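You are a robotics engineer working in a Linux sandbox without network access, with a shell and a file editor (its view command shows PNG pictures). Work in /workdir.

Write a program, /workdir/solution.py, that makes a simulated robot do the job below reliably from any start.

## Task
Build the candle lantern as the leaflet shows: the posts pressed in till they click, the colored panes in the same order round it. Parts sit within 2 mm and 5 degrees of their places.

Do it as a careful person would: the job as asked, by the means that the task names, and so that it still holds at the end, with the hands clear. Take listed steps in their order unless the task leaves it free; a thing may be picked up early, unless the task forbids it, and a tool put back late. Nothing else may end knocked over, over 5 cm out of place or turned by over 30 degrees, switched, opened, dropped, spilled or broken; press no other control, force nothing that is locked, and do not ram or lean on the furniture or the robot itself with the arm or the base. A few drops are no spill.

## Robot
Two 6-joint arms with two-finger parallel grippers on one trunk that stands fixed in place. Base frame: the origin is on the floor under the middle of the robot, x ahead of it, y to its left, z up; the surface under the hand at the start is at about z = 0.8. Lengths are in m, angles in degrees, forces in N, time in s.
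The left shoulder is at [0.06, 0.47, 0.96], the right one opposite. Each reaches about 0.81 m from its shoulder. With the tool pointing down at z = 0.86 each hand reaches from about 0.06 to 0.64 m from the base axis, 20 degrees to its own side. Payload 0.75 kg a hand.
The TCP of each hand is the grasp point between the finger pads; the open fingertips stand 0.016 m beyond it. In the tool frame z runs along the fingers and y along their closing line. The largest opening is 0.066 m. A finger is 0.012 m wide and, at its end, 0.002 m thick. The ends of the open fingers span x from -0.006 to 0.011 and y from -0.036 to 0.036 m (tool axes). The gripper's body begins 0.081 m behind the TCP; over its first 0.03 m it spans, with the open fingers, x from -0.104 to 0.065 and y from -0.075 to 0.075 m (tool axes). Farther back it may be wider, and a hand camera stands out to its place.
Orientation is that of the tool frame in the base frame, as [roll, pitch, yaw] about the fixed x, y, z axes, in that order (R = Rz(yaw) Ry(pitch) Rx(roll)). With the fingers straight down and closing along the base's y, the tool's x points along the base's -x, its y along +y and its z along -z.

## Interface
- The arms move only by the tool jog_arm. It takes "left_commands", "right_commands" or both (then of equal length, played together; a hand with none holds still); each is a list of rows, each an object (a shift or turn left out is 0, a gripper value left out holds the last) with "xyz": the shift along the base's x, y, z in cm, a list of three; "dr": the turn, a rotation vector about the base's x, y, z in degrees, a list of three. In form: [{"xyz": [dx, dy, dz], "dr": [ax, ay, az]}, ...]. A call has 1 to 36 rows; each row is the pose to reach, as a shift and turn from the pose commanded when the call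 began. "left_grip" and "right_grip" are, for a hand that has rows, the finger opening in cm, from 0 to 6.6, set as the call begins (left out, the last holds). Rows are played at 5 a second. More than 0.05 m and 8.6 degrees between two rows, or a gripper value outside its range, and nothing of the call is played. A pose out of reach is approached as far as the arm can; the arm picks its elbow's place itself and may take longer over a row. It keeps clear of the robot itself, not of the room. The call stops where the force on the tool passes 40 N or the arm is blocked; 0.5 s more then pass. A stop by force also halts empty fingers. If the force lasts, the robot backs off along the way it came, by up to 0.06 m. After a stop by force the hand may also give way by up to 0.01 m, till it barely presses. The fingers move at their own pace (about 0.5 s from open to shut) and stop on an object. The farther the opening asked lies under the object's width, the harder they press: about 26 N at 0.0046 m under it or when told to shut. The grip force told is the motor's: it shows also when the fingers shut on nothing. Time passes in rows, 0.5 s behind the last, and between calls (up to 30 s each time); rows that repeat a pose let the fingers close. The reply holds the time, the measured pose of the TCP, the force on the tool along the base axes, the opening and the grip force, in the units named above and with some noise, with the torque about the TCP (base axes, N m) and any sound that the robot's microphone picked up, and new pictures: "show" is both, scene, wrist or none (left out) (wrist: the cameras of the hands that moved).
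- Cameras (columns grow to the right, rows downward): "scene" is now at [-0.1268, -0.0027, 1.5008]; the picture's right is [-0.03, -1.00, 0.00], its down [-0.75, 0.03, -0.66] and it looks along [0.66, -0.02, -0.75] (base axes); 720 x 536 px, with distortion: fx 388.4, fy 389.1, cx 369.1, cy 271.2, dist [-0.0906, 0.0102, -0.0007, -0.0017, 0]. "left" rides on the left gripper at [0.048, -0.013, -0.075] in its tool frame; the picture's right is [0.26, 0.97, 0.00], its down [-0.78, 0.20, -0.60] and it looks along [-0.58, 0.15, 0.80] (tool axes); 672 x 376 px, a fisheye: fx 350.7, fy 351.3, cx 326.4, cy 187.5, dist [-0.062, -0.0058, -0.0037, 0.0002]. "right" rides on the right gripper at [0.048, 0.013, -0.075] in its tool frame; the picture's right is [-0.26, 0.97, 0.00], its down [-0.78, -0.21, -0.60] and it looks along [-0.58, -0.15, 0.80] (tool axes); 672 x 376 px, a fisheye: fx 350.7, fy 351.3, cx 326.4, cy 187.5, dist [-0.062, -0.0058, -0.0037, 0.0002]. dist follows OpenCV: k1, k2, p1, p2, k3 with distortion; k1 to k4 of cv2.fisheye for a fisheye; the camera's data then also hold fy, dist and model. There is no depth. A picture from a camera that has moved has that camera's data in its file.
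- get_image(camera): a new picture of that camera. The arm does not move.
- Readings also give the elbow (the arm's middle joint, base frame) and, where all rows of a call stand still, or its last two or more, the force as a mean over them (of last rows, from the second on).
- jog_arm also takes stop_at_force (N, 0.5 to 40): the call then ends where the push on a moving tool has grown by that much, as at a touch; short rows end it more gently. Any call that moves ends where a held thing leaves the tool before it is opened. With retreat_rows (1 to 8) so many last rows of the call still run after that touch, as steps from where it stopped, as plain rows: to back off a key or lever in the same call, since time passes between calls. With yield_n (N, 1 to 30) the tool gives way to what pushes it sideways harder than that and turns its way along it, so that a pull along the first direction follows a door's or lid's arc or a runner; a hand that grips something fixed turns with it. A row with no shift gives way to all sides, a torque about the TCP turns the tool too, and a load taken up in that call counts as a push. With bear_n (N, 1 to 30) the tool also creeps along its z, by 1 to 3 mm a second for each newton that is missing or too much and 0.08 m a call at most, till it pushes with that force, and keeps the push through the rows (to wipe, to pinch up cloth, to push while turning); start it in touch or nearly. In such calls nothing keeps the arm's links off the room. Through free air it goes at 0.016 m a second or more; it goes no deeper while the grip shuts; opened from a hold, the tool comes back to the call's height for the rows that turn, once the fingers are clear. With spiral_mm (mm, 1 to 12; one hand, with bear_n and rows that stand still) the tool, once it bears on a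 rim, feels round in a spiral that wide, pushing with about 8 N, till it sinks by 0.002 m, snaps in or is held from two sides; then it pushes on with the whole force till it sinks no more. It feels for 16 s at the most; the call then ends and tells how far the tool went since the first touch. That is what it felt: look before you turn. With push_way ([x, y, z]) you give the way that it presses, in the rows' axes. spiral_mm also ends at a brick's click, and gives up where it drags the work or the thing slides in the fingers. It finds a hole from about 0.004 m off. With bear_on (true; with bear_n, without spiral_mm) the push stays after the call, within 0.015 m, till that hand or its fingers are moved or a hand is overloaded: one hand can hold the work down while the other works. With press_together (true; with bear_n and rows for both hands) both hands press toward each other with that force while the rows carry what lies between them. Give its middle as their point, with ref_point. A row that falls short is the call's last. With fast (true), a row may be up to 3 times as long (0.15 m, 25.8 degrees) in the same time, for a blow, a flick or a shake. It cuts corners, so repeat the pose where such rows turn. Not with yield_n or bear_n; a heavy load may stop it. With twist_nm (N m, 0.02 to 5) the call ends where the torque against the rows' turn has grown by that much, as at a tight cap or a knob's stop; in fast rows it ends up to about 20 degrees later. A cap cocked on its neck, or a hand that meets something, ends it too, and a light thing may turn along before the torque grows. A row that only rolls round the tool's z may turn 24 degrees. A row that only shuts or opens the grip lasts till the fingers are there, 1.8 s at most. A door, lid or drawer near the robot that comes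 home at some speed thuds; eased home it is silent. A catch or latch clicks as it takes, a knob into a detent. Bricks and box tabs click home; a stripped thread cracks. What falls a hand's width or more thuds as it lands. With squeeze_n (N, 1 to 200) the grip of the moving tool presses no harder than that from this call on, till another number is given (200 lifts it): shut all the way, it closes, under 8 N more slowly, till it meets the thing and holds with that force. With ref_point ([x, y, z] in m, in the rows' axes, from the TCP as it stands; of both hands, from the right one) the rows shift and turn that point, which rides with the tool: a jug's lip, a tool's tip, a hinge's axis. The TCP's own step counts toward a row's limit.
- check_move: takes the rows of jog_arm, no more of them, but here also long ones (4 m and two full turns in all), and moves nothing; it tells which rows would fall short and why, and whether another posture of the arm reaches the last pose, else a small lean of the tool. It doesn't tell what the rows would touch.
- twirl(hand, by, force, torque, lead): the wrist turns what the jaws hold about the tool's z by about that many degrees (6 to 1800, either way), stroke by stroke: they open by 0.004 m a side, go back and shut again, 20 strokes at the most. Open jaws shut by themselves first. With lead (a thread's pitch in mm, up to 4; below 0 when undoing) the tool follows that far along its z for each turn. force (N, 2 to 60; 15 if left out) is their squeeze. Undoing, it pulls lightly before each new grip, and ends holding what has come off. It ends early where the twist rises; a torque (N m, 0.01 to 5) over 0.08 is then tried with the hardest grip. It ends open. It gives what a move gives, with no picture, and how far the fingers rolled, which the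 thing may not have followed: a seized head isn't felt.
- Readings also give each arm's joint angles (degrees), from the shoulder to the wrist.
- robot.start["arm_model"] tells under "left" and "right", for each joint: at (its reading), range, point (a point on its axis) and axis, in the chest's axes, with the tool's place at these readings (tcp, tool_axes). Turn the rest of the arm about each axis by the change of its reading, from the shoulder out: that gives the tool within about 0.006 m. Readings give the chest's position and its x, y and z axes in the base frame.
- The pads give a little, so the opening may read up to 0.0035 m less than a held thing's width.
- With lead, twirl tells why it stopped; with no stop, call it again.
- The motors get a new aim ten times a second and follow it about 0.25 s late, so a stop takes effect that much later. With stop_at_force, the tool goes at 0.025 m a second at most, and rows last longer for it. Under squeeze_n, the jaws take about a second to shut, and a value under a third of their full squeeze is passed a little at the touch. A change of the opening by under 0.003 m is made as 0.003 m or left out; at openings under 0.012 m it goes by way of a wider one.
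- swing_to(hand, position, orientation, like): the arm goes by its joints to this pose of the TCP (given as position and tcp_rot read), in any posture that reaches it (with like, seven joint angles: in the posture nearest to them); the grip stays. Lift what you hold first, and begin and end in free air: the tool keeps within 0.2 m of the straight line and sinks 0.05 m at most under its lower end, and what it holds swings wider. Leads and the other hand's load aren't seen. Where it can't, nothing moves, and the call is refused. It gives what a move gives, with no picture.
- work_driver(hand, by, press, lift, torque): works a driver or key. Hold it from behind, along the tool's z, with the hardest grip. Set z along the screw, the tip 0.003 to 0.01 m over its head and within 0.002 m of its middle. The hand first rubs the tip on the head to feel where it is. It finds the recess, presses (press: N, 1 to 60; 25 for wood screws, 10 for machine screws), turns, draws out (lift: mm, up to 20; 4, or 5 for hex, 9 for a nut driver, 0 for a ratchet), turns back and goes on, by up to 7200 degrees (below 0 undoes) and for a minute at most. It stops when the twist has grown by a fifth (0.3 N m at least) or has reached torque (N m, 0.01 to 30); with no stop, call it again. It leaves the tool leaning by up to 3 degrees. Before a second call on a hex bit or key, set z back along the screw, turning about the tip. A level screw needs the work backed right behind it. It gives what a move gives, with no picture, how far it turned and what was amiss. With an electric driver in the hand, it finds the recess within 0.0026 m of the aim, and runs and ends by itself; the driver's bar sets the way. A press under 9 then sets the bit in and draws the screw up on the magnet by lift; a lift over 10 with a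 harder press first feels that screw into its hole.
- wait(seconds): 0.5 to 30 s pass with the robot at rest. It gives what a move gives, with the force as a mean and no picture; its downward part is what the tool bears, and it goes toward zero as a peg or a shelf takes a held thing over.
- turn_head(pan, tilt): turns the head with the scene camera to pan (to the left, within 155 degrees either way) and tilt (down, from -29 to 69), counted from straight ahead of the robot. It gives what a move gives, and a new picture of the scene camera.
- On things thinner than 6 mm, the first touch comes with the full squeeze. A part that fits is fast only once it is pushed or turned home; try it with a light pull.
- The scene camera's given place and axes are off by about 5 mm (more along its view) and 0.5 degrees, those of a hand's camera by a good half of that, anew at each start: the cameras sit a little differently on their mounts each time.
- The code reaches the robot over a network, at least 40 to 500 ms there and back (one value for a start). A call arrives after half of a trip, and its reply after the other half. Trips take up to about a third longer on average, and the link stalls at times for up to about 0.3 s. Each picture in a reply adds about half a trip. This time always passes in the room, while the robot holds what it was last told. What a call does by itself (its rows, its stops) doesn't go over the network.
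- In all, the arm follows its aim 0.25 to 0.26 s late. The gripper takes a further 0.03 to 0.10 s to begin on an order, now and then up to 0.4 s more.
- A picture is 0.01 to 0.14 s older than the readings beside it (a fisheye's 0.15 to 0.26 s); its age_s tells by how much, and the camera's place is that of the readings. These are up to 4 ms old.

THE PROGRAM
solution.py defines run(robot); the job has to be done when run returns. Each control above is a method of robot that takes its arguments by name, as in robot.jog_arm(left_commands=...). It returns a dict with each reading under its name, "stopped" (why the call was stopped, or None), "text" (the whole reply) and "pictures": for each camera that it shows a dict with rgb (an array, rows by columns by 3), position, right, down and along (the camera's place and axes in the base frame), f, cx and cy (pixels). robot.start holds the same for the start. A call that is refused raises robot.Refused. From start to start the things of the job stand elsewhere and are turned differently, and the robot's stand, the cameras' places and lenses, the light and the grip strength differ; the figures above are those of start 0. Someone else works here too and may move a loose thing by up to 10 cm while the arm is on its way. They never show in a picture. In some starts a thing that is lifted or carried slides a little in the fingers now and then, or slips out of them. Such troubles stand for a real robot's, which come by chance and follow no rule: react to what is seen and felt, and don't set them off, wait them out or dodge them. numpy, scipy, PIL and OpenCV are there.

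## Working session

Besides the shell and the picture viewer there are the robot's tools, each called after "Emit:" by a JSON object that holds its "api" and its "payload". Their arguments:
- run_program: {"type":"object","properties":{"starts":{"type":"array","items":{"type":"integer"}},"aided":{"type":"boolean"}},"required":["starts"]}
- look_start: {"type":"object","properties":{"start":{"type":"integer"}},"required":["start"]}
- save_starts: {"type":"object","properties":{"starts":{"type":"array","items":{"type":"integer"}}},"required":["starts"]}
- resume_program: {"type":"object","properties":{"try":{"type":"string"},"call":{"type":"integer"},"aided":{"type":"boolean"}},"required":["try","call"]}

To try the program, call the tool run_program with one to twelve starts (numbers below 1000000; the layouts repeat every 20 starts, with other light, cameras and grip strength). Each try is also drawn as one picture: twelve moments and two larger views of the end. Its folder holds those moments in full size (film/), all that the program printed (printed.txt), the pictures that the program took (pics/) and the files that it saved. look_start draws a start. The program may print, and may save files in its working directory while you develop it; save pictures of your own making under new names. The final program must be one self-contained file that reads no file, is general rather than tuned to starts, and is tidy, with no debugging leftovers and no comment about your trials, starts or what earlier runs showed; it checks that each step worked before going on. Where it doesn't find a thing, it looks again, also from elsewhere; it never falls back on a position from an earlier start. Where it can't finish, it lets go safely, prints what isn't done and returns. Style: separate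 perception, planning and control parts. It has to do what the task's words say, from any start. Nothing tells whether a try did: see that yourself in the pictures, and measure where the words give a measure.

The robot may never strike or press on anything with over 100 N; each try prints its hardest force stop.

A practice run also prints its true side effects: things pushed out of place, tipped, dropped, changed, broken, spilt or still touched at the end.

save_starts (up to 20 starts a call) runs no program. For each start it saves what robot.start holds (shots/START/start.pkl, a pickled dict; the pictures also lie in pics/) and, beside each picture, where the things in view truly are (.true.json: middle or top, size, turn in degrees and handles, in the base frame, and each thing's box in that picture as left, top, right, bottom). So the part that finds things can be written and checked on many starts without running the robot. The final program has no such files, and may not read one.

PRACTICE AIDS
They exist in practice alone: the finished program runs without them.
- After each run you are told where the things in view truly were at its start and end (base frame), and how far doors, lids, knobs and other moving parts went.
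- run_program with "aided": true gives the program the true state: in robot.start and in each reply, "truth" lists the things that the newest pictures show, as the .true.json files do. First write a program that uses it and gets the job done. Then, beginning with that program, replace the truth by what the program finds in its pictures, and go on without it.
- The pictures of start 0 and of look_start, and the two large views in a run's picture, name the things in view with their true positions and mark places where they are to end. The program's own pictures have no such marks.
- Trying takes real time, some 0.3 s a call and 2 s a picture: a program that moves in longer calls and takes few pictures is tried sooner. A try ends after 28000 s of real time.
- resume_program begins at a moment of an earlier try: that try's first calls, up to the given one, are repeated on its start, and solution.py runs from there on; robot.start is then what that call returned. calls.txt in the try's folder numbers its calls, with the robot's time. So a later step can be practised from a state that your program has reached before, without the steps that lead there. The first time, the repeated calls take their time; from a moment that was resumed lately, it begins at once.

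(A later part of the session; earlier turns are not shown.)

```bash
cd /workdir && cat src/m_arm.py
```

```text
# ======================================================================================
# Control: soft, sticky joints are brought to the poses that the belief asks for
# ======================================================================================

def read_pose(reply, hand):
    rotation = Rotation.from_euler("xyz", reply[f"{hand}_tcp_rot"], degrees=True).as_matrix()
    return posed(rotation, reply[f"{hand}_position"])


class Mishap(Exception):
    """Something went wrong that another try may put right."""


class Rig:
    """The link to the robot: every reply updates the readings that the belief builds on."""

    def __init__(self, robot):
        self.robot, self.reply, self.sounds = robot, robot.start, []
        self.belief = Belief({hand: inverse(read_pose(robot.start, hand)) @ Picture(robot.start["pictures"][hand]).pose
                              for hand in HANDS})
        self.take(robot.start)
        self.arms = {hand: Arm(self, hand) for hand in HANDS}

    def take(self, reply):
        if reply.get("heard"):
            self.sounds.append(str(reply["heard"]))
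        for hand in HANDS:
            if f"{hand}_position" in reply:
                self.reply = reply
                self.belief.joints[hand] = self.belief.linkages[hand].solve(read_pose(reply, hand))
                self.belief.openings[hand] = reply[f"{hand}_width"]
        return reply

    def call(self, control, **arguments):
        return self.take(getattr(self.robot, control)(**arguments))

    def picture(self, camera):
        return Picture(self.call("get_image", camera=camera)["pictures"][camera])

    def head_picture(self, pan, tilt):
        return Picture(self.call("turn_head", pan=pan, tilt=tilt)["pictures"]["scene"])

    def heard(self, sound):
        return any(sound in text for text in self.sounds)


class Arm:
    """One arm. A joint stops short of its command by its friction band and sags under gravity."""

    BAND = np.array([0.24, 0.70, 0.47, 0.18, 0.15, 0.35]) * DEG
    GIVE = np.array([0.11, 0.11, 0.11, 0.9, 0.7, 0.9]) * DEG
    MASSES = ((1.3, 1, (0.03, 0, 0.15)), (1.0, 2, (0, 0, 0.17)), (1.1, 5, (0, 0, 0.09)))
    ROW_SHIFT, ROW_TURN, ROWS = 0.036, 7 * DEG, 36

    def __init__(self, rig, hand):
        self.rig, self.hand, self.belief = rig, hand, rig.belief
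        self.linkage = rig.belief.linkages[hand]
        self.aim = read_pose(rig.reply, hand)

    @property
    def joints(self):
        return self.belief.joints[self.hand]

    @property
    def command(self):
        return self.linkage.solve(self.aim)

    @property
    def tool(self):
        return self.belief.pose(self.hand)

    @property
    def opening(self):
        return self.belief.openings[self.hand]

    @property
    def force(self):
        return np.array(self.rig.reply[f"{self.hand}_contact_force"])

    def joints_for(self, pose):
        """The readings at which the tool is truly at this pose."""
        play = nudge(self.belief.mean[self.belief.blocks[self.hand, "play"]])
        return self.linkage.solve(pose @ inverse(play)) - self.belief.offsets(self.hand)

    def resting(self, joints):
        """The command that holds these joint angles in the middle of the friction bands."""
        frames, torque = self.linkage.frames(joints), np.zeros(6)
        for mass, link, centre in self.MASSES:
            torque[:link + 1] -= 9.8 * mass * self.linkage.jacobian(joints, apply(frames[link], centre))[2, :link + 1]
        return joints - self.GIVE * torque

    def play(self, commands, grip=None, may_stop=False, **options):
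        """Plays joint commands as rows and keeps track of the commanded pose."""
        poses = []
        for command in commands:
            pose, last = self.linkage.tool(command), poses[-1] if poses else self.aim
            distance, angle = gap_between(last, pose)
            count = int(max(distance / 0.048, angle / (8.3 * DEG))) + 1
            poses += [between(last, pose, (k + 1) / count) for k in range(count)]
        if grip is not None:
            options[f"{self.hand}_grip"] = float(np.clip(grip * 100, 0, 6.6))
        for first in range(0, len(poses), self.ROWS):
            part = poses[first:first + self.ROWS]
            rows = [{"xyz": (100 * (pose - self.aim)[:3, 3]).tolist(),
                     "dr": (step_of(pose @ inverse(self.aim))[3:] / DEG).tolist()} for pose in part]
            reply = self.rig.call("jog_arm", **{f"{self.hand}_commands": rows}, **options)
            self.aim = part[-1]
            if reply["stopped"]:
                self.aim = read_pose(reply, self.hand)
                note('STOPPED', reply["text"])
                if may_stop:
                    break
                raise Mishap(f"the {self.hand} arm was stopped: {reply['stopped']}")
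        return reply

    def follow(self, route, dwell=2, **options):
        """Leads the joints along a route of readings, each command ahead by the friction band."""
        route = np.array([self.joints, *route])
        lead, commands = np.zeros(6), []
        for before, joints in zip(route, route[1:]):
            lead = np.clip(lead + 8 * (joints - before), -self.BAND, self.BAND)
            commands.append(self.resting(joints) + lead)
        return self.play(commands + commands[-1:] * dwell + [self.resting(route[-1])], **options)

    def move(self, *poses, stride=ROW_SHIFT, **options):
        """Moves the tool along straight lines through the poses."""
        stops, route = [self.tool, *poses], []
        for start, end in zip(stops, poses):
            distance, angle = gap_between(start, end)
            count = int(max(distance / stride, angle / self.ROW_TURN)) + 1
            route += [self.joints_for(between(start, end, (k + 1) / count)) for k in range(count)]
        return self.follow(route, **options)

    def relax(self):
        return self.follow([self.joints], dwell=0)

    def press(self, point, force):
        """Commands a straight downward push at a point on the tool."""
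        torque = -force * self.linkage.jacobian(self.joints, point)[2]
        end = self.resting(self.joints) + self.GIVE * torque + self.BAND * np.tanh(torque)
        return self.play([*np.linspace(self.command, end, 5)[1:], end, end], may_stop=True)

    def grip(self, opening, **options):
        return self.play([self.command] * 4, grip=opening, **options)

    def anchor(self):
        """Gives the arm a command that is known exactly, by way of a swing to where it stands."""
        pose = self.linkage.tool(self.resting(self.joints))
        self.rig.call("swing_to", hand=self.hand, position=pose[:3, 3].tolist(),
                      orientation=Rotation.from_matrix(pose[:3, :3]).as_euler("xyz", degrees=True).tolist())
        self.aim = pose

    def look(self, *names):
        return self.belief.observe(self.hand, self.rig.picture(self.hand), names)


class Descent:
    """Brings a point on the tool down on a spot to within a fraction of a millimetre.

    Shoulder, elbow and wrist pitch always arrive sliding the same way, so their lag repeats and is learnt.
    The other joints stick while those move; they are stepped, or for the pan crept, till they are right.
    """

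    LIFTING = np.array([0, 1, 1, 0, 1, 0], bool)
    RUN_UP = np.array([0, 0.4, 1, 0, 1, 0]) * DEG
    LEAST_STEP = {3: 0.7 * DEG, 5: 0.25 * DEG}
    BREAKAWAY, PAN_LAG, PAN_GAIN = 0.48 * DEG, 0.25 * DEG, 7
    WEIGHTS = np.array([1, 1, 1, 0.05, 0.05, 0.05])

    def __init__(self, arm):
        self.arm, self.trim, self.landings = arm, np.zeros(6), 0
        self.goal = self.way = None

    def rates(self, point, twist, free):
        """Changes of the free joints that best give a shift of the point and a turn."""
        rates = np.zeros(6)
        slopes = self.arm.linkage.jacobian(self.arm.joints, point)[:, free]
        rates[free] = np.linalg.lstsq(slopes * self.WEIGHTS[:, None], twist * self.WEIGHTS, rcond=None)[0]
        return rates

    def aim(self, tool, point):
        """Finds the readings that put the point where this tool pose has it; joints nearly right stay."""
        joints = self.arm.joints
        self.way = self.rates(point, -np.eye(6)[2], self.LIFTING)
        miss = self.arm.joints_for(tool) - joints
        twist = self.arm.linkage.jacobian(joints, point) @ miss
        free = np.ones(6, bool)
        for joint, least in self.LEAST_STEP.items():
            free[joint] = abs(miss[joint]) > least
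            miss = self.rates(point, twist, free)
        self.goal = joints + miss

    def commands(self, heights, sense=1, run_up=0.0, steady=False):
        """Commands for these heights over the spot, on the way down (sense 1) or up (sense -1)."""
        pan, roll = (self.goal - self.arm.joints)[[0, 5]]
        lead = sense * np.tanh(self.way * 10 * MM / (0.1 * DEG)) * self.arm.BAND
        lead[0] = np.clip((self.PAN_GAIN - 1) * pan, -self.PAN_LAG, self.PAN_LAG)
        lead[5] = np.sign(roll) * max(0, self.BREAKAWAY - abs(roll))
        if steady:
            lead[0] = np.clip(lead[0] + pan, -self.PAN_LAG, self.PAN_LAG) - pan
        extra = np.sign(self.way) * np.maximum(0, self.RUN_UP - np.abs(self.way) * 10 * MM)
        return [self.arm.resting(self.goal - height * self.way - share * extra) + lead + self.trim
                for height, share in zip(heights, np.broadcast_to(run_up, len(heights)))]

    def hover(self, height):
        """Backs off and comes down to this height over the spot."""
        shares = np.array([2 / 3, 1 / 3, 0, 0])
        self.arm.play(self.commands([height + 10 * MM] * 2, -1, 1.0) + self.commands(height + 10 * MM * shares, 1, shares))

    def learn(self, height):
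        """Takes the lag of the lifting joints from a hover at this height."""
        self.landings += 1
        self.trim += self.LIFTING * (self.goal - height * self.way - self.arm.joints) / (self.landings + 0.4)

    def sink(self, height, depth):
        return self.arm.play(self.commands([*np.linspace(height, -depth, 6)[1:], -depth], steady=True))
```

```bash
cd /workdir && cat src/p_job.py
```

```text
# ======================================================================================
# The job: each step is done, checked, and tried again where it went wrong
# ======================================================================================

class Builder:
    PARKS = {"left": posed(DOWN, (0.3, 0.6, 1.08)), "right": posed(DOWN, (0.3, -0.6, 1.08))}
    GAZES = ((0, 50), (14, 42), (-14, 58))
    SURVEYED = {"mat": spread(3, 0.5, 0.2, 1), "plinth": spread(3, 0.5, 0.2, 2), "top": spread(3, 3, 3, 2),
                "pane": spread(4, 1, 1.5, 1.5), "post": spread(6, 1, 1.5, 3), "candle": spread(5, 4, 10, 0.1)}
    FALLEN, HEAD_ERROR = spread(8, 3, 5, 8), spread(9, 0, 0, 0)
    IN_HAND = np.array([1 * MM, 0.5 * MM, 1 * MM, 1.5 * DEG, 2 * DEG, 1.5 * DEG])
    SEARCH = np.array([(0, 0), (0, 0), (0, 0), (1, 0), (-1, 0), (0, 1), (0, -1), (0, 0),
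                       (1, 1), (-1, -1), (1, -1), (-1, 1), (2, 0), (-2, 0), (0, 2), (0, -2)])
    TRIES = 5

    def __init__(self, robot):
        self.rig = Rig(robot)
        self.belief, self.arms = self.rig.belief, self.rig.arms
        self.planner = Planner(self.belief)
        self.steps, self.first_survey, self.oriented, self.origins = list(STEPS), None, set(), {}

    # Getting about

    def travel(self, hand, goal, opening=None):
        """Goes to a tool pose over whatever is in the way, once the other arm has made room."""
        for other in set(HANDS) - {hand}:
            self.park(other)
        arm = self.arms[hand]
        opening = None if self.belief.children(hand) else opening
        arm.move(*self.planner.route(hand, goal, max(arm.opening, opening or 0)), grip=opening)

    def park(self, hand):
        arm = self.arms[hand]
        if gap_between(arm.tool, self.PARKS[hand])[0] > 0.06:
            arm.move(*self.planner.route(hand, self.PARKS[hand], arm.opening))

    def let_go(self, hand, kind):
        """Opens the fingers and draws them back along their length."""
        arm = self.arms[hand]
        arm.grip(kind.loose)
        for back, opening in ((35 * MM, None), (40 * MM, 60 * MM)):
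            arm.move(self.planner.within_reach(hand, arm.tool @ shift(z=-back), arm.tool[:3, 3]), stride=14 * MM, grip=opening)

    # Finding things

    def locate(self, survey):
        """The poses, by name, of what a survey finds of the mats, the lantern and the loose parts."""
        if not survey.mats:
            return {}
        fixed = [(name, self.belief.bodies[name].shape, self.belief.bodies[name].pose) for name in self.planner.seated()]
        found = {**dict(zip(MATS, survey.mats)), "plinth": survey.find("plinth", PLINTH, fixed)}
        loose = [step.name for step in self.steps if step.name not in self.belief.children(step.hand)]
        for name in reversed(loose):
            found[name] = survey.find(name, kind_of(name).shape)
        posts = [name for name in loose if name.endswith("post") and found[name] is not None]
        found.update(zip(posts, sorted((found[name] for name in posts), key=lambda pose: (lean_of(pose) < 1, pose[1, 3]))))
        return {name: pose for name, pose in found.items() if pose is not None}

    def survey(self):
        """Starts afresh with all that stands on the table, as the head's camera sees it."""
        for hand in HANDS:
            self.park(hand)
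        wanted = {"plinth", self.steps[0].name} - set(self.belief.children(self.steps[0].hand))
        for pan, tilt in self.GAZES:
            survey = Survey(self.rig.head_picture(pan, tilt), self.first_survey)
            found = self.locate(survey)
            note('survey', {name: fmt(pose) for name, pose in found.items()})
            if wanted <= set(found):
                break
        else:
            raise Mishap(f"the {' and the '.join(wanted - set(found))} cannot be found")
        self.first_survey = self.first_survey or survey
        if "plinth" in self.belief.bodies:
            before = yaw_of(self.belief.pose("plinth"))
            found["plinth"] = level(*found["plinth"][:3, 3], before + wrap(yaw_of(found["plinth"]) - before, 90 * DEG))
        for name in self.belief.children(None):
            del self.belief.bodies[name]
        for name, pose in found.items():
            deviations = self.SURVEYED[name.split()[-1]] if lean_of(pose) < 1 else self.FALLEN
            self.belief.place(name, MAT if name in MATS else kind_of(name).shape, pose, deviations)
        self.belief.doubt_together(found, self.HEAD_ERROR)
        self.oriented.clear()

    def inspect(self, hand, name, views=1, company=(), like=None):
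        """Looks at a part with a hand's camera, from other sides too if it does not show."""
        target = apply(self.belief.pose(name), self.belief.compound(name).cloud().mean(0))
        tried = []
        for tool in self.planner.viewpoints(hand, target, like):
            if len(tried) < 4 and all(gap_between(tool, other)[1] > 35 * DEG for other in tried):
                tried.append(tool)
                self.travel(hand, tool, 66 * MM)
                seen = self.arms[hand].look(*self.belief.children(hand), name, *company)[name]
                views -= bool(seen)
                if views == 0:
                    return
        raise Mishap(f"the {name} is not where it was")

    def orient(self, hand):
        """Ties a hand's sense of place to the lantern and the mats."""
        if hand not in self.oriented:
            self.inspect(hand, "plinth", 2, MATS)
            self.oriented.add(hand)

    # Taking hold

    def reach_for(self, hand, name, hold, company):
        """Puts the open fingers round a part, guided by the hand's camera, which follows the first of the company."""
        arm, kind = self.arms[hand], kind_of(name)

        def tool(back, aside=0.0):
            pose = self.belief.pose(name) @ hold
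            return self.planner.within_reach(hand, pose @ shift(aside, 0, -back), pose[:3, 3])

        self.travel(hand, tool(85 * MM, 15 * MM), max(kind.opening, 50 * MM))
        if not arm.look(*company)[company[0]]:
            raise Mishap(f"the {name} is not where it was")
        arm.move(tool(45 * MM), grip=kind.opening)
        if arm.look(*company)[company[0]].missing:
            raise Mishap(f"the {name} has been moved")
        arm.move(tool(0), stride=12 * MM)
        note('reach', name, fmt(inverse(hold) @ self.belief.relative(hand, name)))

    def take(self, step):
        arm, kind, name = self.arms[step.hand], step.kind, step.name
        hold = self.planner.choose_hold(step)
        if hold is None:
            raise Mishap(f"the {name} is out of reach")
        note('hold', name, fmt(hold @ DOWN), 'tilt %.0f' % (lean_of(hold @ DOWN) / DEG))
        self.reach_for(step.hand, name, hold, [name] + self.planner.neighbours(name))
        arm.grip(0)
        status(arm, 'gripped')
        self.origins[name] = self.belief.pose(name)
        self.belief.place(name, kind.shape, arm.tool @ self.planner.as_gripped(step.hand, name, hold), self.IN_HAND, step.hand)
        arm.move(raised(arm.tool, kind.lift), stride=6 * MM)
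        self.check_held(step)
        note('held', fmt(hold @ self.belief.relative(name, step.hand)))

    def feels_held(self, step):
        return step.kind.width / 3 < self.arms[step.hand].opening < step.kind.width + 6 * MM

    def check_held(self, step, *others):
        arm = self.arms[step.hand]
        seen = arm.look(step.name, *others) if self.feels_held(step) else {}
        if seen and not seen[step.name]:
            self.belief.doubt(step.name, 2.5 * Belief.GRIP_SLACK)
            seen = arm.look(step.name, *others)
        if not seen.get(step.name):
            raise Mishap(f"the {step.name} is not in the hand")
        return seen

    # Fitting

    def tool_for(self, step, seat, height, offset=(0, 0)):
        """The tool's pose with the held part this far over its seat."""
        return self.belief.pose("plinth") @ seat @ shift(*offset, height) @ self.belief.relative(step.hand, step.name)

    def foot(self, step):
        return apply(self.belief.pose(step.name), Z * step.kind.foot)

    def foot_ends(self, step, seat):
        """Where the ends of the part's foot are, from their places on the rim."""
        ends = np.array([(-step.kind.half, 0, step.kind.foot), (step.kind.half, 0, step.kind.foot)])
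        return apply(inverse(seat) @ self.belief.relative(step.name, "plinth"), ends) - ends - Z * step.kind.depth

    def check_both(self, step):
        if self.check_held(step, "plinth")["plinth"].missing:
            raise Mishap("the lantern has been moved")

    def carry(self, step):
        """Brings the held part to just over its seat, and returns that."""
        kind, hand = step.kind, step.hand
        seat = self.planner.choose_seat(step)
        if seat is None:
            raise Mishap(f"the {step.name}'s place is out of reach")
        self.inspect(hand, "plinth", like=self.tool_for(step, seat, 0))
        rim = apply(self.belief.pose("plinth") @ seat, Z * (kind.foot + kind.depth))
        above = self.tool_for(step, seat, kind.depth + 22 * MM)
        self.travel(hand, self.planner.within_reach(hand, above, rim))
        self.check_both(step)
        return seat

    def enter(self, step, seat):
        """Lines the part up over its place and dips it, till it goes in."""
        arm, kind, descent = self.arms[step.hand], step.kind, Descent(self.arms[step.hand])
        for offset in self.SEARCH * kind.play:
            for _ in range(6):
                height = 3 * MM if descent.landings else 6 * MM
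                descent.aim(self.tool_for(step, seat, kind.depth, offset), self.foot(step))
                descent.hover(height)
                self.check_both(step)
                descent.learn(height)
                descent.aim(self.tool_for(step, seat, kind.depth, offset), self.foot(step))
                slopes = arm.linkage.jacobian(arm.joints, self.foot(step)) @ (~descent.LIFTING * (descent.goal - arm.joints))
                miss = np.linalg.norm(slopes[:2]) + kind.half * abs(slopes[5])
                note('  hover', (self.foot_ends(step, seat) / MM).round(2).tolist(), 'side %.2f' % (miss / MM), 'dq', ((descent.goal - height * descent.way - arm.joints) / DEG).round(2))
                if descent.landings > 1 and miss < 0.7 * kind.play:
                    break
            free = arm.force[2]
            descent.sink(height, 7 * MM)
            note('  SINK', offset / MM, (self.foot_ends(step, seat) / MM).round(2).tolist(), 'F', arm.force, 'free', free)
            if arm.force[2] - free < 6 and self.foot_ends(step, seat)[:, 2].max() < -3.5 * MM:
                self.check_held(step, "plinth")
                note('  seen', (self.foot_ends(step, seat) / MM).round(2).tolist())
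                if self.foot_ends(step, seat)[:, 2].max() < -3 * MM:
                    return
            self.belief.doubt("plinth", spread(0.7, 0, 0, 0.5))
        raise Mishap(f"the {step.name} does not go in")

    def click(self, step):
        """Presses a post ever harder till it clicks."""
        arm = self.arms[step.hand]
        for force in (12, 20, 28, 36, 44, 52):
            if self.rig.heard("snap"):
                break
            arm.press(self.foot(step), force)
            status(arm, '  press %d' % force)
        arm.relax()
        return self.rig.heard("snap")

    def fit(self, step):
        arm, kind, name = self.arms[step.hand], step.kind, step.name
        seat = self.carry(step)
        self.rig.sounds.clear()
        self.enter(step, seat)
        height = self.planner.release_height(kind, self.tool_for(step, seat, 0))
        arm.move(self.tool_for(step, seat, height), stride=max(2 * MM, kind.depth / 12))
        status(arm, 'lowered'); note((self.foot_ends(step, seat) / MM).round(2).tolist(), 'release', height)
        fast = name.endswith("post") and self.click(step)
        if name.endswith("post") and not fast:
            note('NO CLICK')
        self.belief.place(name, kind.shape, self.belief.pose("plinth") @ seat, spread(1, 2, 1, 2), "plinth")
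        self.belief.doubt("plinth", spread(1.5, 0, 0, 1))
        self.let_go(step.hand, kind)
        seen = arm.look("plinth", name)
        note('RESULT', name, seen[name], fmt(inverse(seat) @ self.belief.relative(name, "plinth")), true_offset(self, name, seat))
        self.belief.place(name, kind.shape, self.belief.pose("plinth") @ seat, spread(0.3, 0.1, 0.1, 0.3) * (not fast), "plinth")

    # Sliding the lantern

    def slide(self, goal, favourite):
        for _ in range(5):
            distance, angle = gap_between(self.planner.lantern, goal)
            stroke = self.planner.choose_stroke(goal, favourite) if distance > 6 * MM or angle > 4 * DEG else None
            if stroke is None:
                return
            hand, name, hold, stands = stroke
            note('stroke', hand, name, fmt(hold @ DOWN), fmt(stands[0]), fmt(stands[-1]))
            arm = self.arms[hand]
            self.orient(hand)
            self.reach_for(hand, name, hold, ["plinth"] + [name] * (name not in self.belief.pieces("plinth")))
            arm.grip(0)
            status(arm, 'gripped')
            held = inverse(self.planner.lantern) @ arm.tool
            arm.move(*(stands[1:] @ held))
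            status(arm, 'slid')
            pose = arm.tool @ inverse(held) @ inverse(self.planner.quarter)
            self.belief.place("plinth", PLINTH, level(*pose[:2, 3], self.belief.pose("plinth")[2, 3], yaw_of(pose)), spread(4, 0.5, 0.2, 4))
            self.let_go(hand, kind_of(name))
            self.inspect(hand, "plinth", 1, MATS)
            note('slid to', fmt(self.planner.lantern), 'goal', fmt(goal))

    # The whole

    def do(self, step):
        held = step.name in self.belief.children(step.hand)
        if step.name not in self.belief.bodies:
            self.survey()
        self.orient(step.hand)
        if not held and (step.name == "candle" or lean_of(self.belief.pose(step.name)) > 1):
            self.inspect(step.hand, step.name, 2, self.planner.neighbours(step.name))
            note('inspected', fmt(self.belief.pose(step.name)))
        for _ in range(3):
            goal = self.planner.better_stand([later for later in self.steps if later.hand == step.hand])
            if goal is None:
                break
            self.slide(goal, step.hand)
        if not held:
            self.take(step)
        self.fit(step)

    def recover(self, step):
        """Frees the hands from whatever they touch, keeps a part that is still held, and looks round."""
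        for hand, arm in self.arms.items():
            if hand == step.hand and step.name in self.belief.children(hand):
                if self.feels_held(step):
                    continue
                del self.belief.bodies[step.name]
            if gap_between(arm.tool, self.PARKS[hand])[0] > 0.06:
                arm.grip(min(66 * MM, arm.opening + 12 * MM), may_stop=True)
        self.survey()
        for arm in self.arms.values():
            arm.anchor()

    def build(self):
        for arm in self.arms.values():
            arm.anchor()
        failures = 0
        while self.steps and failures < self.TRIES:
            step = self.steps[0]
            note('=====', step.name)
            try:
                if failures:
                    self.recover(step)
                self.do(step)
                self.steps.pop(0)
                failures = 0
            except Mishap as mishap:
                print(f"While fitting the {step.name}: {mishap}.")
                failures += 1
        for hand in HANDS:
            self.park(hand)
```

```bash
cd /workdir && cat src/b_picture.py src/c_belief.py
```

```text
# ======================================================================================
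# Perception: pictures, and the belief about arms and parts that is fitted to their edges
# ======================================================================================

class Picture:
    """One camera picture with its lens, and the edges in it."""

    DIRECTIONS = 8

    def __init__(self, data):
        self.rgb = data["rgb"].astype(np.float32)
        self.size = np.array(self.rgb.shape[1::-1])
        self.focal, self.centre = np.array([data["f"], data["fy"]]), np.array([data["cx"], data["cy"]])
        self.distortion, self.fisheye = np.array(data["dist"]), data["model"] == "fisheye"
        axes = np.array([data["right"], data["down"], data["along"]]).T
        self.pose = posed(Rotation.from_matrix(axes).as_matrix(), data["position"])
        self.gaps = None

    def project(self, points):
        """Pixels of points that are given in the camera's frame."""
        xy, z, k = points[..., :2], points[..., 2:], self.distortion
        if self.fisheye:
            radius = np.linalg.norm(xy, axis=-1, keepdims=True) + 1e-12
            angle = np.minimum(np.arctan2(radius, z), 1.35)
            return xy / radius * angle * np.polyval([*k[::-1], 1], angle ** 2) * self.focal + self.centre
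        xy = np.clip(xy / np.maximum(z, 0.01), -1.6, 1.6)
        square = np.sum(xy ** 2, axis=-1, keepdims=True)
        slant = np.array([k[3], k[2]])
        bent = xy * (np.polyval([k[4], k[1], k[0], 1], square) + 2 * (xy @ slant)[..., None]) + square * slant
        return bent * self.focal + self.centre

    def project_edges(self, points, directions):
        """Pixels of edge points, and the edges' normals there."""
        pixels = self.project(points)
        along = unit(self.project(points + 1e-4 * directions) - pixels)
        return pixels, along[..., ::-1] * (-1, 1)

    def sample(self, pixels):
        grid = pixels.astype(np.float32).reshape(len(pixels), -1, 2)
        values = cv2.remap(self.rgb, grid, None, cv2.INTER_CUBIC, borderMode=cv2.BORDER_REPLICATE)
        return values.reshape(*pixels.shape[:-1], 3)

    def shows(self, pixels):
        inside = np.all((pixels > 4) & (pixels < self.size - 5), axis=-1)
        return inside & (np.linalg.norm(pixels - self.centre, axis=-1) < (335 if self.fisheye else np.inf))

    def edge_gaps(self, pixels, normals):
        """How far each pixel is from an edge that runs the same way."""
        if self.gaps is None:
            smooth = cv2.GaussianBlur(np.log(self.rgb + 20), None, 1.0)
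            across, down = (cv2.Sobel(smooth, cv2.CV_32F, *order) / 8 for order in ((1, 0), (0, 1)))
            edges = cv2.Canny((across * 1000).astype(np.int16), (down * 1000).astype(np.int16), 18, 32,
                              L2gradient=True) > 0
            angle = np.arctan2(2 * np.sum(across * down, 2), np.sum(across ** 2 - down ** 2, 2)) / 2
            sector = np.pi / self.DIRECTIONS
            self.gaps = np.array([cv2.distanceTransform(
                np.uint8(~(edges & (np.abs(wrap(angle - k * sector, np.pi)) < sector))), cv2.DIST_L2, 3)
                for k in range(self.DIRECTIONS)])
        column, row = np.moveaxis(np.clip(np.rint(pixels), 0, self.size - 1).astype(int), -1, 0)
        way = np.rint(np.arctan2(normals[..., 1], normals[..., 0]) / np.pi * self.DIRECTIONS).astype(int)
        return self.gaps[way % self.DIRECTIONS, row, column]

    def find_edges(self, pixels, normals, reach):
        """For each pixel, the offset along its normal to the most likely edge, and that edge's weight."""
        offsets = np.arange(-reach - 1.5, reach + 1.6, 0.25)
        line = pixels[:, None] + offsets[:, None] * normals[:, None]
        along = normals[:, None, ::-1] * (1, -1)
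        profile = sum(self.sample(line + k * along) for k in (-1.2, 0, 1.2)) / 3
        slope = np.linalg.norm(profile[:, 6:] - profile[:, :-6], axis=2)
        offsets = offsets[3:-3]
        contrast = slope / (profile[:, 3:-3].mean(2) + 20)
        peaks = np.zeros(slope.shape, bool)
        peaks[:, 1:-1] = (slope[:, 1:-1] >= slope[:, :-2]) & (slope[:, 1:-1] > slope[:, 2:])
        merit = peaks * np.minimum(contrast, 0.3) * np.exp(-(offsets / reach) ** 2)
        rows, best = np.arange(len(pixels)), np.clip(merit.argmax(1), 1, len(offsets) - 2)
        before, peak, after = (slope[rows, best + k] for k in (-1, 0, 1))
        fine = np.clip((before - after) / (before - 2 * peak + after - 1e-9) / 2, -1, 1) * 0.25
        return offsets[best] + fine, peaks[rows, best] * np.clip((contrast[rows, best] - 0.04) / 0.12, 0, 1)


def finger_shape(side, hand):
    """The blade's outline at the tip; the finger on the camera's side shows other edges than its mate."""
    mirror = 1 if hand == "left" else -1
    near = (((8.5, -1.75, 14.4), (17.8, -22.9, -33)), ((7.8, -0.1, 14.5), (-0.4, 0.2, 15)),
            ((-1.2, 0.1, 15.2), (-17.6, -4.5, -29.9)))
    far = (((8.4, 1.2, 14.9), (17.2, 21.1, -29.6)), ((-1.8, 0.1, 13.5), (-16.7, 4.3, -27.6)))
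    shape = Shape()
    for ends in (near if side == -mirror else far):
        shape.line(*np.array(ends) * (1, mirror, 1))
    return shape


FINGER_HULLS = [ConvexHull(MM * np.array(corners)) for corners in (
    [(8.5, 0, 15), (8.5, 2, 15), (-1.5, 0, 15), (18, 22, -31), (18, 3, -31), (-17, 4, -29),
     (-29, 8, -65), (23, 28, -60), (-29, 40, -65), (21, 4, -60)],
    [(18 + 11.5 * np.cos(a), y, -52 + 11.5 * np.sin(a)) for a in np.arange(0, 6.2, 0.5) for y in (4, 25)])]


def behind_finger(points, eye, margin):
    """Which points a finger hides; points and eye are in the frame of the finger on the side of +y."""
    hidden = np.zeros(len(points), bool)
    for hull in FINGER_HULLS:
        normals, levels = hull.equations[:, :3], hull.equations[:, 3] - margin
        rate = (eye - points) @ normals.T + 1e-12
        crossing = -(points @ normals.T + levels) / rate
        hidden |= np.where(rate < 0, crossing, 0).max(1).clip(0) < np.where(rate > 0, crossing, 1).min(1).clip(max=1)
    return hidden


@dataclass
class Body:
    shape: Shape
    pose: np.ndarray
    parent: str = None
    slack: np.ndarray = None  # how far it may have slid unnoticed
    fast: bool = False        # it is one piece with its parent


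@dataclass
class Sighting:
    """How well a part's edges matched a picture."""
    points: int = 0
    match: float = 0.0

    def __bool__(self):
        return self.points >= 12 and self.match > 0.5

    @property
    def missing(self):
        """It would have shown if it were there."""
        return self.points >= 25 and not self


class Belief:
    """A Kalman filter over the arms' joint offsets, the cameras' mounts and the poses of the parts.

    A part's pose is relative to its parent: the room, a hand, or the part that it is fixed to.
    """

    OFFSET_SPREAD = np.array([0.8, 0.5, 0.5, 2.5, 1.6, 2.5]) * DEG
    MOUNT_SPREAD = spread(1.8, 1.8, 0.3, 0.3)
    PLAY_SPREAD = spread(0.4, 0.4, 0.15, 0.15)
    GRIP_SLACK = np.array([3 * MM, 0.3 * MM, 4 * MM, 0.5 * DEG, 4 * DEG, 0.5 * DEG])
    TABLE_SLACK = spread(6, 0, 0, 4)

    def __init__(self, mounts):
        self.mounts = mounts
        self.linkages = {hand: Linkage(hand) for hand in HANDS}
        self.joints, self.openings = {}, {}
        self.bodies, self.blocks = {}, {}
        self.mean, self.covariance = np.zeros(0), np.zeros((0, 0))
        self.random = np.random.default_rng(0)
        for hand in HANDS:
            self.restart((hand, "offsets"), self.OFFSET_SPREAD)
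            self.restart((hand, "mount"), self.MOUNT_SPREAD)
            self.restart((hand, "play"), self.PLAY_SPREAD)

    def restart(self, key, deviations):
        if key not in self.blocks:
            self.blocks[key] = slice(len(self.mean), len(self.mean) + 6)
            self.mean, self.covariance = np.pad(self.mean, (0, 6)), np.pad(self.covariance, (0, 6))
        block = self.blocks[key]
        self.mean[block] = self.covariance[block] = self.covariance[:, block] = 0
        self.covariance[block, block] = np.diag(deviations ** 2)

    def doubt(self, key, deviations):
        self.covariance[self.blocks[key], self.blocks[key]] += np.diag(deviations ** 2)

    def doubt_together(self, names, deviations):
        """Adds an error that the poses of these parts share."""
        for first, second in itertools.product(names, names):
            self.covariance[self.blocks[first], self.blocks[second]] += np.diag(deviations ** 2)

    def place(self, name, shape, pose, deviations, parent=None):
        """Starts afresh with a part at this pose in the room."""
        slack = self.GRIP_SLACK if parent in HANDS else None if parent else self.TABLE_SLACK
        self.bodies[name] = Body(shape, inverse(self.pose(parent)) @ pose, parent, slack, fast=not deviations.any())
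        self.restart(name, deviations)

    def children(self, parent):
        return [name for name, body in self.bodies.items() if body.parent == parent]

    def pieces(self, name):
        """A part and those that are fast to it."""
        return [name] + [child for child in self.children(name) if self.bodies[child].fast]

    def compound(self, name):
        shape = self.bodies[name].shape
        for piece in self.pieces(name)[1:]:
            shape = shape.joined(self.bodies[piece].shape, self.bodies[piece].pose)
        return shape

    def offsets(self, hand):
        return self.mean[self.blocks[hand, "offsets"]]

    def pose(self, name, state=None):
        """The pose in the room of a part, a hand's tool, a finger (hand, side) or a camera (hand, "mount")."""
        state = self.mean if state is None else state
        if name is None:
            return np.eye(4)
        if name in HANDS:
            tool = self.linkages[name].tool(self.joints[name] + state[self.blocks[name, "offsets"]])
            return tool @ nudge(state[self.blocks[name, "play"]])
        if name in self.bodies:
            body = self.bodies[name]
            pivot = shift() if body.parent in HANDS else shift(*body.pose[:3, 3])
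            return self.pose(body.parent, state) @ pivot @ nudge(state[self.blocks[name]]) @ inverse(pivot) @ body.pose
        hand, which = name
        if which == "mount":
            mount, step = self.mounts[hand], state[self.blocks[name]]
            return self.pose(hand, state) @ posed(turn(step[3:]) @ mount, mount[:3, 3] + step[:3])
        return self.pose(hand, state) @ shift(y=which * self.openings[hand] / 2)

    def relative(self, name, frame, state=None):
        return inverse(self.pose(frame, state)) @ self.pose(name, state)

    def chain(self, name):
        """The blocks of the state on which a pose depends."""
        if name is None:
            return set()
        if name in HANDS:
            return {(name, "offsets"), (name, "play")}
        if name in self.bodies:
            return {name} | self.chain(self.bodies[name].parent)
        return ({name} & set(self.blocks)) | self.chain(name[0])

    def linearised(self, name, frame, state):
        """A relative pose and its derivative by the state."""
        pose = self.relative(name, frame, state)
        slopes = np.zeros((6, len(state)))
        for key in self.chain(name) ^ self.chain(frame):
            for k in range(self.blocks[key].start, self.blocks[key].stop):
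                varied = state.copy()
                varied[k] += 1e-6
                change = (inverse(pose) @ self.relative(name, frame, varied) - np.eye(4)) / 1e-6
                slopes[:, k] = *change[:3, 3], change[2, 1], change[0, 2], change[1, 0]
        return pose, slopes

    def uncertainty(self, name, frame):
        slopes = self.linearised(name, frame, self.mean)[1]
        return slopes @ self.covariance @ slopes.T + 1e-12 * np.eye(6)

    def correct(self, name, frame, pose, information, gradient):
        """Takes in a measured relative pose, given as a quadratic cost about that pose."""
        state = self.mean
        for _ in range(3):
            predicted, slopes = self.linearised(name, frame, state)
            shared = self.covariance @ slopes.T
            gain = shared @ np.linalg.inv(np.eye(6) + information @ slopes @ shared)
            miss = step_of(inverse(pose) @ predicted) + slopes @ (self.mean - state)
            state = self.mean - gain @ (gradient + information @ miss)
        self.mean = state
        self.covariance = self.covariance - gain @ information @ shared.T
        self.covariance = (self.covariance + self.covariance.T) / 2

    def observe(self, hand, picture, names):
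        """Fits the named parts to a hand's picture, one after the other, and tells how well each was seen."""
        self.restart((hand, "play"), self.PLAY_SPREAD)
        if self.openings[hand] > 40 * MM:
            for side in (-1, 1):
                self.track(hand, picture, (hand, side), finger_shape(side, hand))
        return {name: self.track(hand, picture, name, self.compound(name)) for name in names}

    def unhidden(self, name, camera, points):
        """Which points of a part, given in the camera's frame, no finger and no other part hides."""
        clear = np.ones(len(points), bool)
        if name in self.bodies:
            points = points - 0.5 * MM * unit(points)
            for hand, side in itertools.product(HANDS, (-1, 1)):
                view = np.diag([1, side, 1, 1]) @ self.relative(camera, (hand, side))
                margin = 0.0 if self.bodies[name].parent == hand else 1.2 * MM
                clear &= ~behind_finger(apply(view, points), view[:3, 3], margin)
            for other in self.bodies.keys() - {*self.pieces(name), *MATS}:
                view = self.relative(camera, other)
                margin = 0.0 if self.bodies[name].parent == other else 0.8 * MM
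                clear &= ~self.bodies[other].shape.hides(apply(view, points), view[:3, 3], margin)
        return clear

    def visible_edges(self, picture, camera, name, shape, pose):
        """Evenly spaced edge points of a part at this pose before the camera that can be told apart."""
        eye = inverse(pose)[:3, 3]
        points, directions = shape.outline(eye)
        pixels = picture.project(apply(pose, points))
        lengths = np.linalg.norm(picture.project(apply(pose, points + MM * directions)) - pixels, axis=1)
        keep = (np.diff(np.cumsum(lengths) // 4.5, prepend=0) > 0) & picture.shows(pixels)
        points, directions = points[keep], directions[keep]
        keep = ~shape.hides(points, eye, -0.1 * MM) & self.unhidden(name, camera, apply(pose, points))
        points, directions = points[keep], directions[keep]
        pixels, normals = picture.project_edges(apply(pose, points), directions @ pose[:3, :3].T)
        apart = pixels[None] - pixels[:, None]
        across = np.abs(np.sum(apart * normals[:, None], 2))
        crowded = np.any((np.linalg.norm(apart, axis=2) < 4.2) & (across > 0.5) & (across < 3)
                         & (np.abs(normals @ normals.T) > 0.97), axis=1)
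        aside = 0.3 * MM * unit(np.cross(directions, points - eye))
        inner = np.all([shape.hides(2 * points - eye + side * aside, eye, 0) for side in (-1, 1)], axis=0)
        return points[~(crowded & inner)], directions[~(crowded & inner)]

    def track(self, hand, picture, name, shape):
        """Fits one part. If it matches clearly better where it may have slid to, that place is taken."""
        camera = (hand, "mount")

        def fitted():
            fit = EdgeFit(picture, self.relative(name, camera), self.uncertainty(name, camera),
                          lambda pose: self.visible_edges(picture, camera, name, shape, pose))
            fit.run(self.random)
            return fit

        fit = fitted()
        if name in self.bodies and self.bodies[name].slack is not None and fit.sighting.match < 0.93:
            covariance = self.covariance.copy()
            self.doubt(name, self.bodies[name].slack)
            moved = fitted()
            if moved.sighting and moved.sighting.match > fit.sighting.match + 0.06:
                fit = moved
            else:
                self.covariance = covariance
        if fit.sighting:
            self.correct(name, camera, fit.pose, fit.information, fit.gradient)
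        return fit.sighting


class EdgeFit:
    """Finds the pose of one part before a camera, near a predicted one, at which its edges lie on the picture's."""

    EDGE_NOISE, INDEPENDENT_POINTS = 0.4, 40

    def __init__(self, picture, predicted, covariance, edges_at):
        self.picture, self.predicted, self.covariance, self.edges_at = picture, predicted, covariance, edges_at
        self.pose, self.sighting = predicted, Sighting()
        self.information = self.gradient = self.points = self.directions = None

    def pixels(self):
        return self.picture.project_edges(apply(self.pose, self.points), self.directions @ self.pose[:3, :3].T)

    def slopes(self):
        """How each edge pixel moves with a step of the pose."""
        def at(step):
            return self.picture.project(apply(self.pose @ nudge(step), self.points))
        return np.stack([at(step) - at(0 * step) for step in 1e-6 * np.eye(6)], axis=-1) / 1e-6

    def search(self, random):
        """Tries many poses within the uncertainty and narrows in on the best."""
        root = np.linalg.cholesky(self.covariance)
        slopes = self.slopes().reshape(-1, 6) @ root
        stiffness = slopes.T @ slopes / len(self.points)
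        blur = np.sqrt(np.trace(stiffness))
        if blur < 1.5:
            return
        some = random.permutation(len(self.points))[:70]
        points, normals = self.points[some], self.pixels()[1][some]
        draws = 1.2 * random.standard_normal((int(np.clip(400 * blur, 1000, 9000)), 6))
        for tolerance in [t for t in (10, 6, 4) if t < blur] + [2.5, 2]:
            steps = draws @ root.T
            moved = np.einsum("kij,nj->kni", Rotation.from_rotvec(steps[:, 3:]).as_matrix(), points) + steps[:, None, :3]
            pixels = self.picture.project(apply(self.predicted, moved))
            hits = np.maximum(0, 1 - (self.picture.edge_gaps(pixels, normals[None]) / tolerance) ** 2)
            score = np.where(self.picture.shows(pixels), hits, 0.4).mean(1) - 0.004 * np.sum(draws ** 2, 1)
            best = np.argsort(-score)[:40]
            self.pose = self.predicted @ nudge(steps[best[0]])
            scatter = np.linalg.inv(stiffness / (0.3 * tolerance) ** 2 + 4 * np.eye(6))
            draws = np.repeat(draws[best], 40, 0) + random.multivariate_normal(np.zeros(6), scatter, 1600)

    def refine(self, reach):
        pixels, normals = self.pixels()
        offsets, weights = self.picture.find_edges(pixels, normals, reach)
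        slopes = np.einsum("ni,nik->nk", normals, self.slopes())
        prior = np.linalg.inv(self.covariance)
        strayed = step_of(inverse(self.predicted) @ self.pose)
        scale = min(1, self.INDEPENDENT_POINTS / (weights.sum() + 1e-9)) / self.EDGE_NOISE ** 2
        step = np.zeros(6)
        for _ in range(8):
            trust = scale * weights / (1 + ((slopes @ step - offsets) / (reach / 4)) ** 2)
            self.information = slopes.T * trust @ slopes
            step = np.linalg.solve(self.information + prior, slopes.T @ (trust * offsets) - prior @ strayed)
        misses = slopes @ step - offsets
        self.pose, self.gradient = self.pose @ nudge(step), slopes.T @ (trust * misses)
        self.sighting = Sighting(len(pixels), float(np.mean((np.abs(misses) < 1) & (weights > 0.1))))

    def run(self, random):
        for reach in (None, 4, 2.5, 2):
            self.points, self.directions = self.edges_at(self.pose)
            if len(self.points) < 12:
                self.sighting = Sighting(len(self.points))
                return
            if reach is None:
                self.search(random)
            else:
                self.refine(reach)
```

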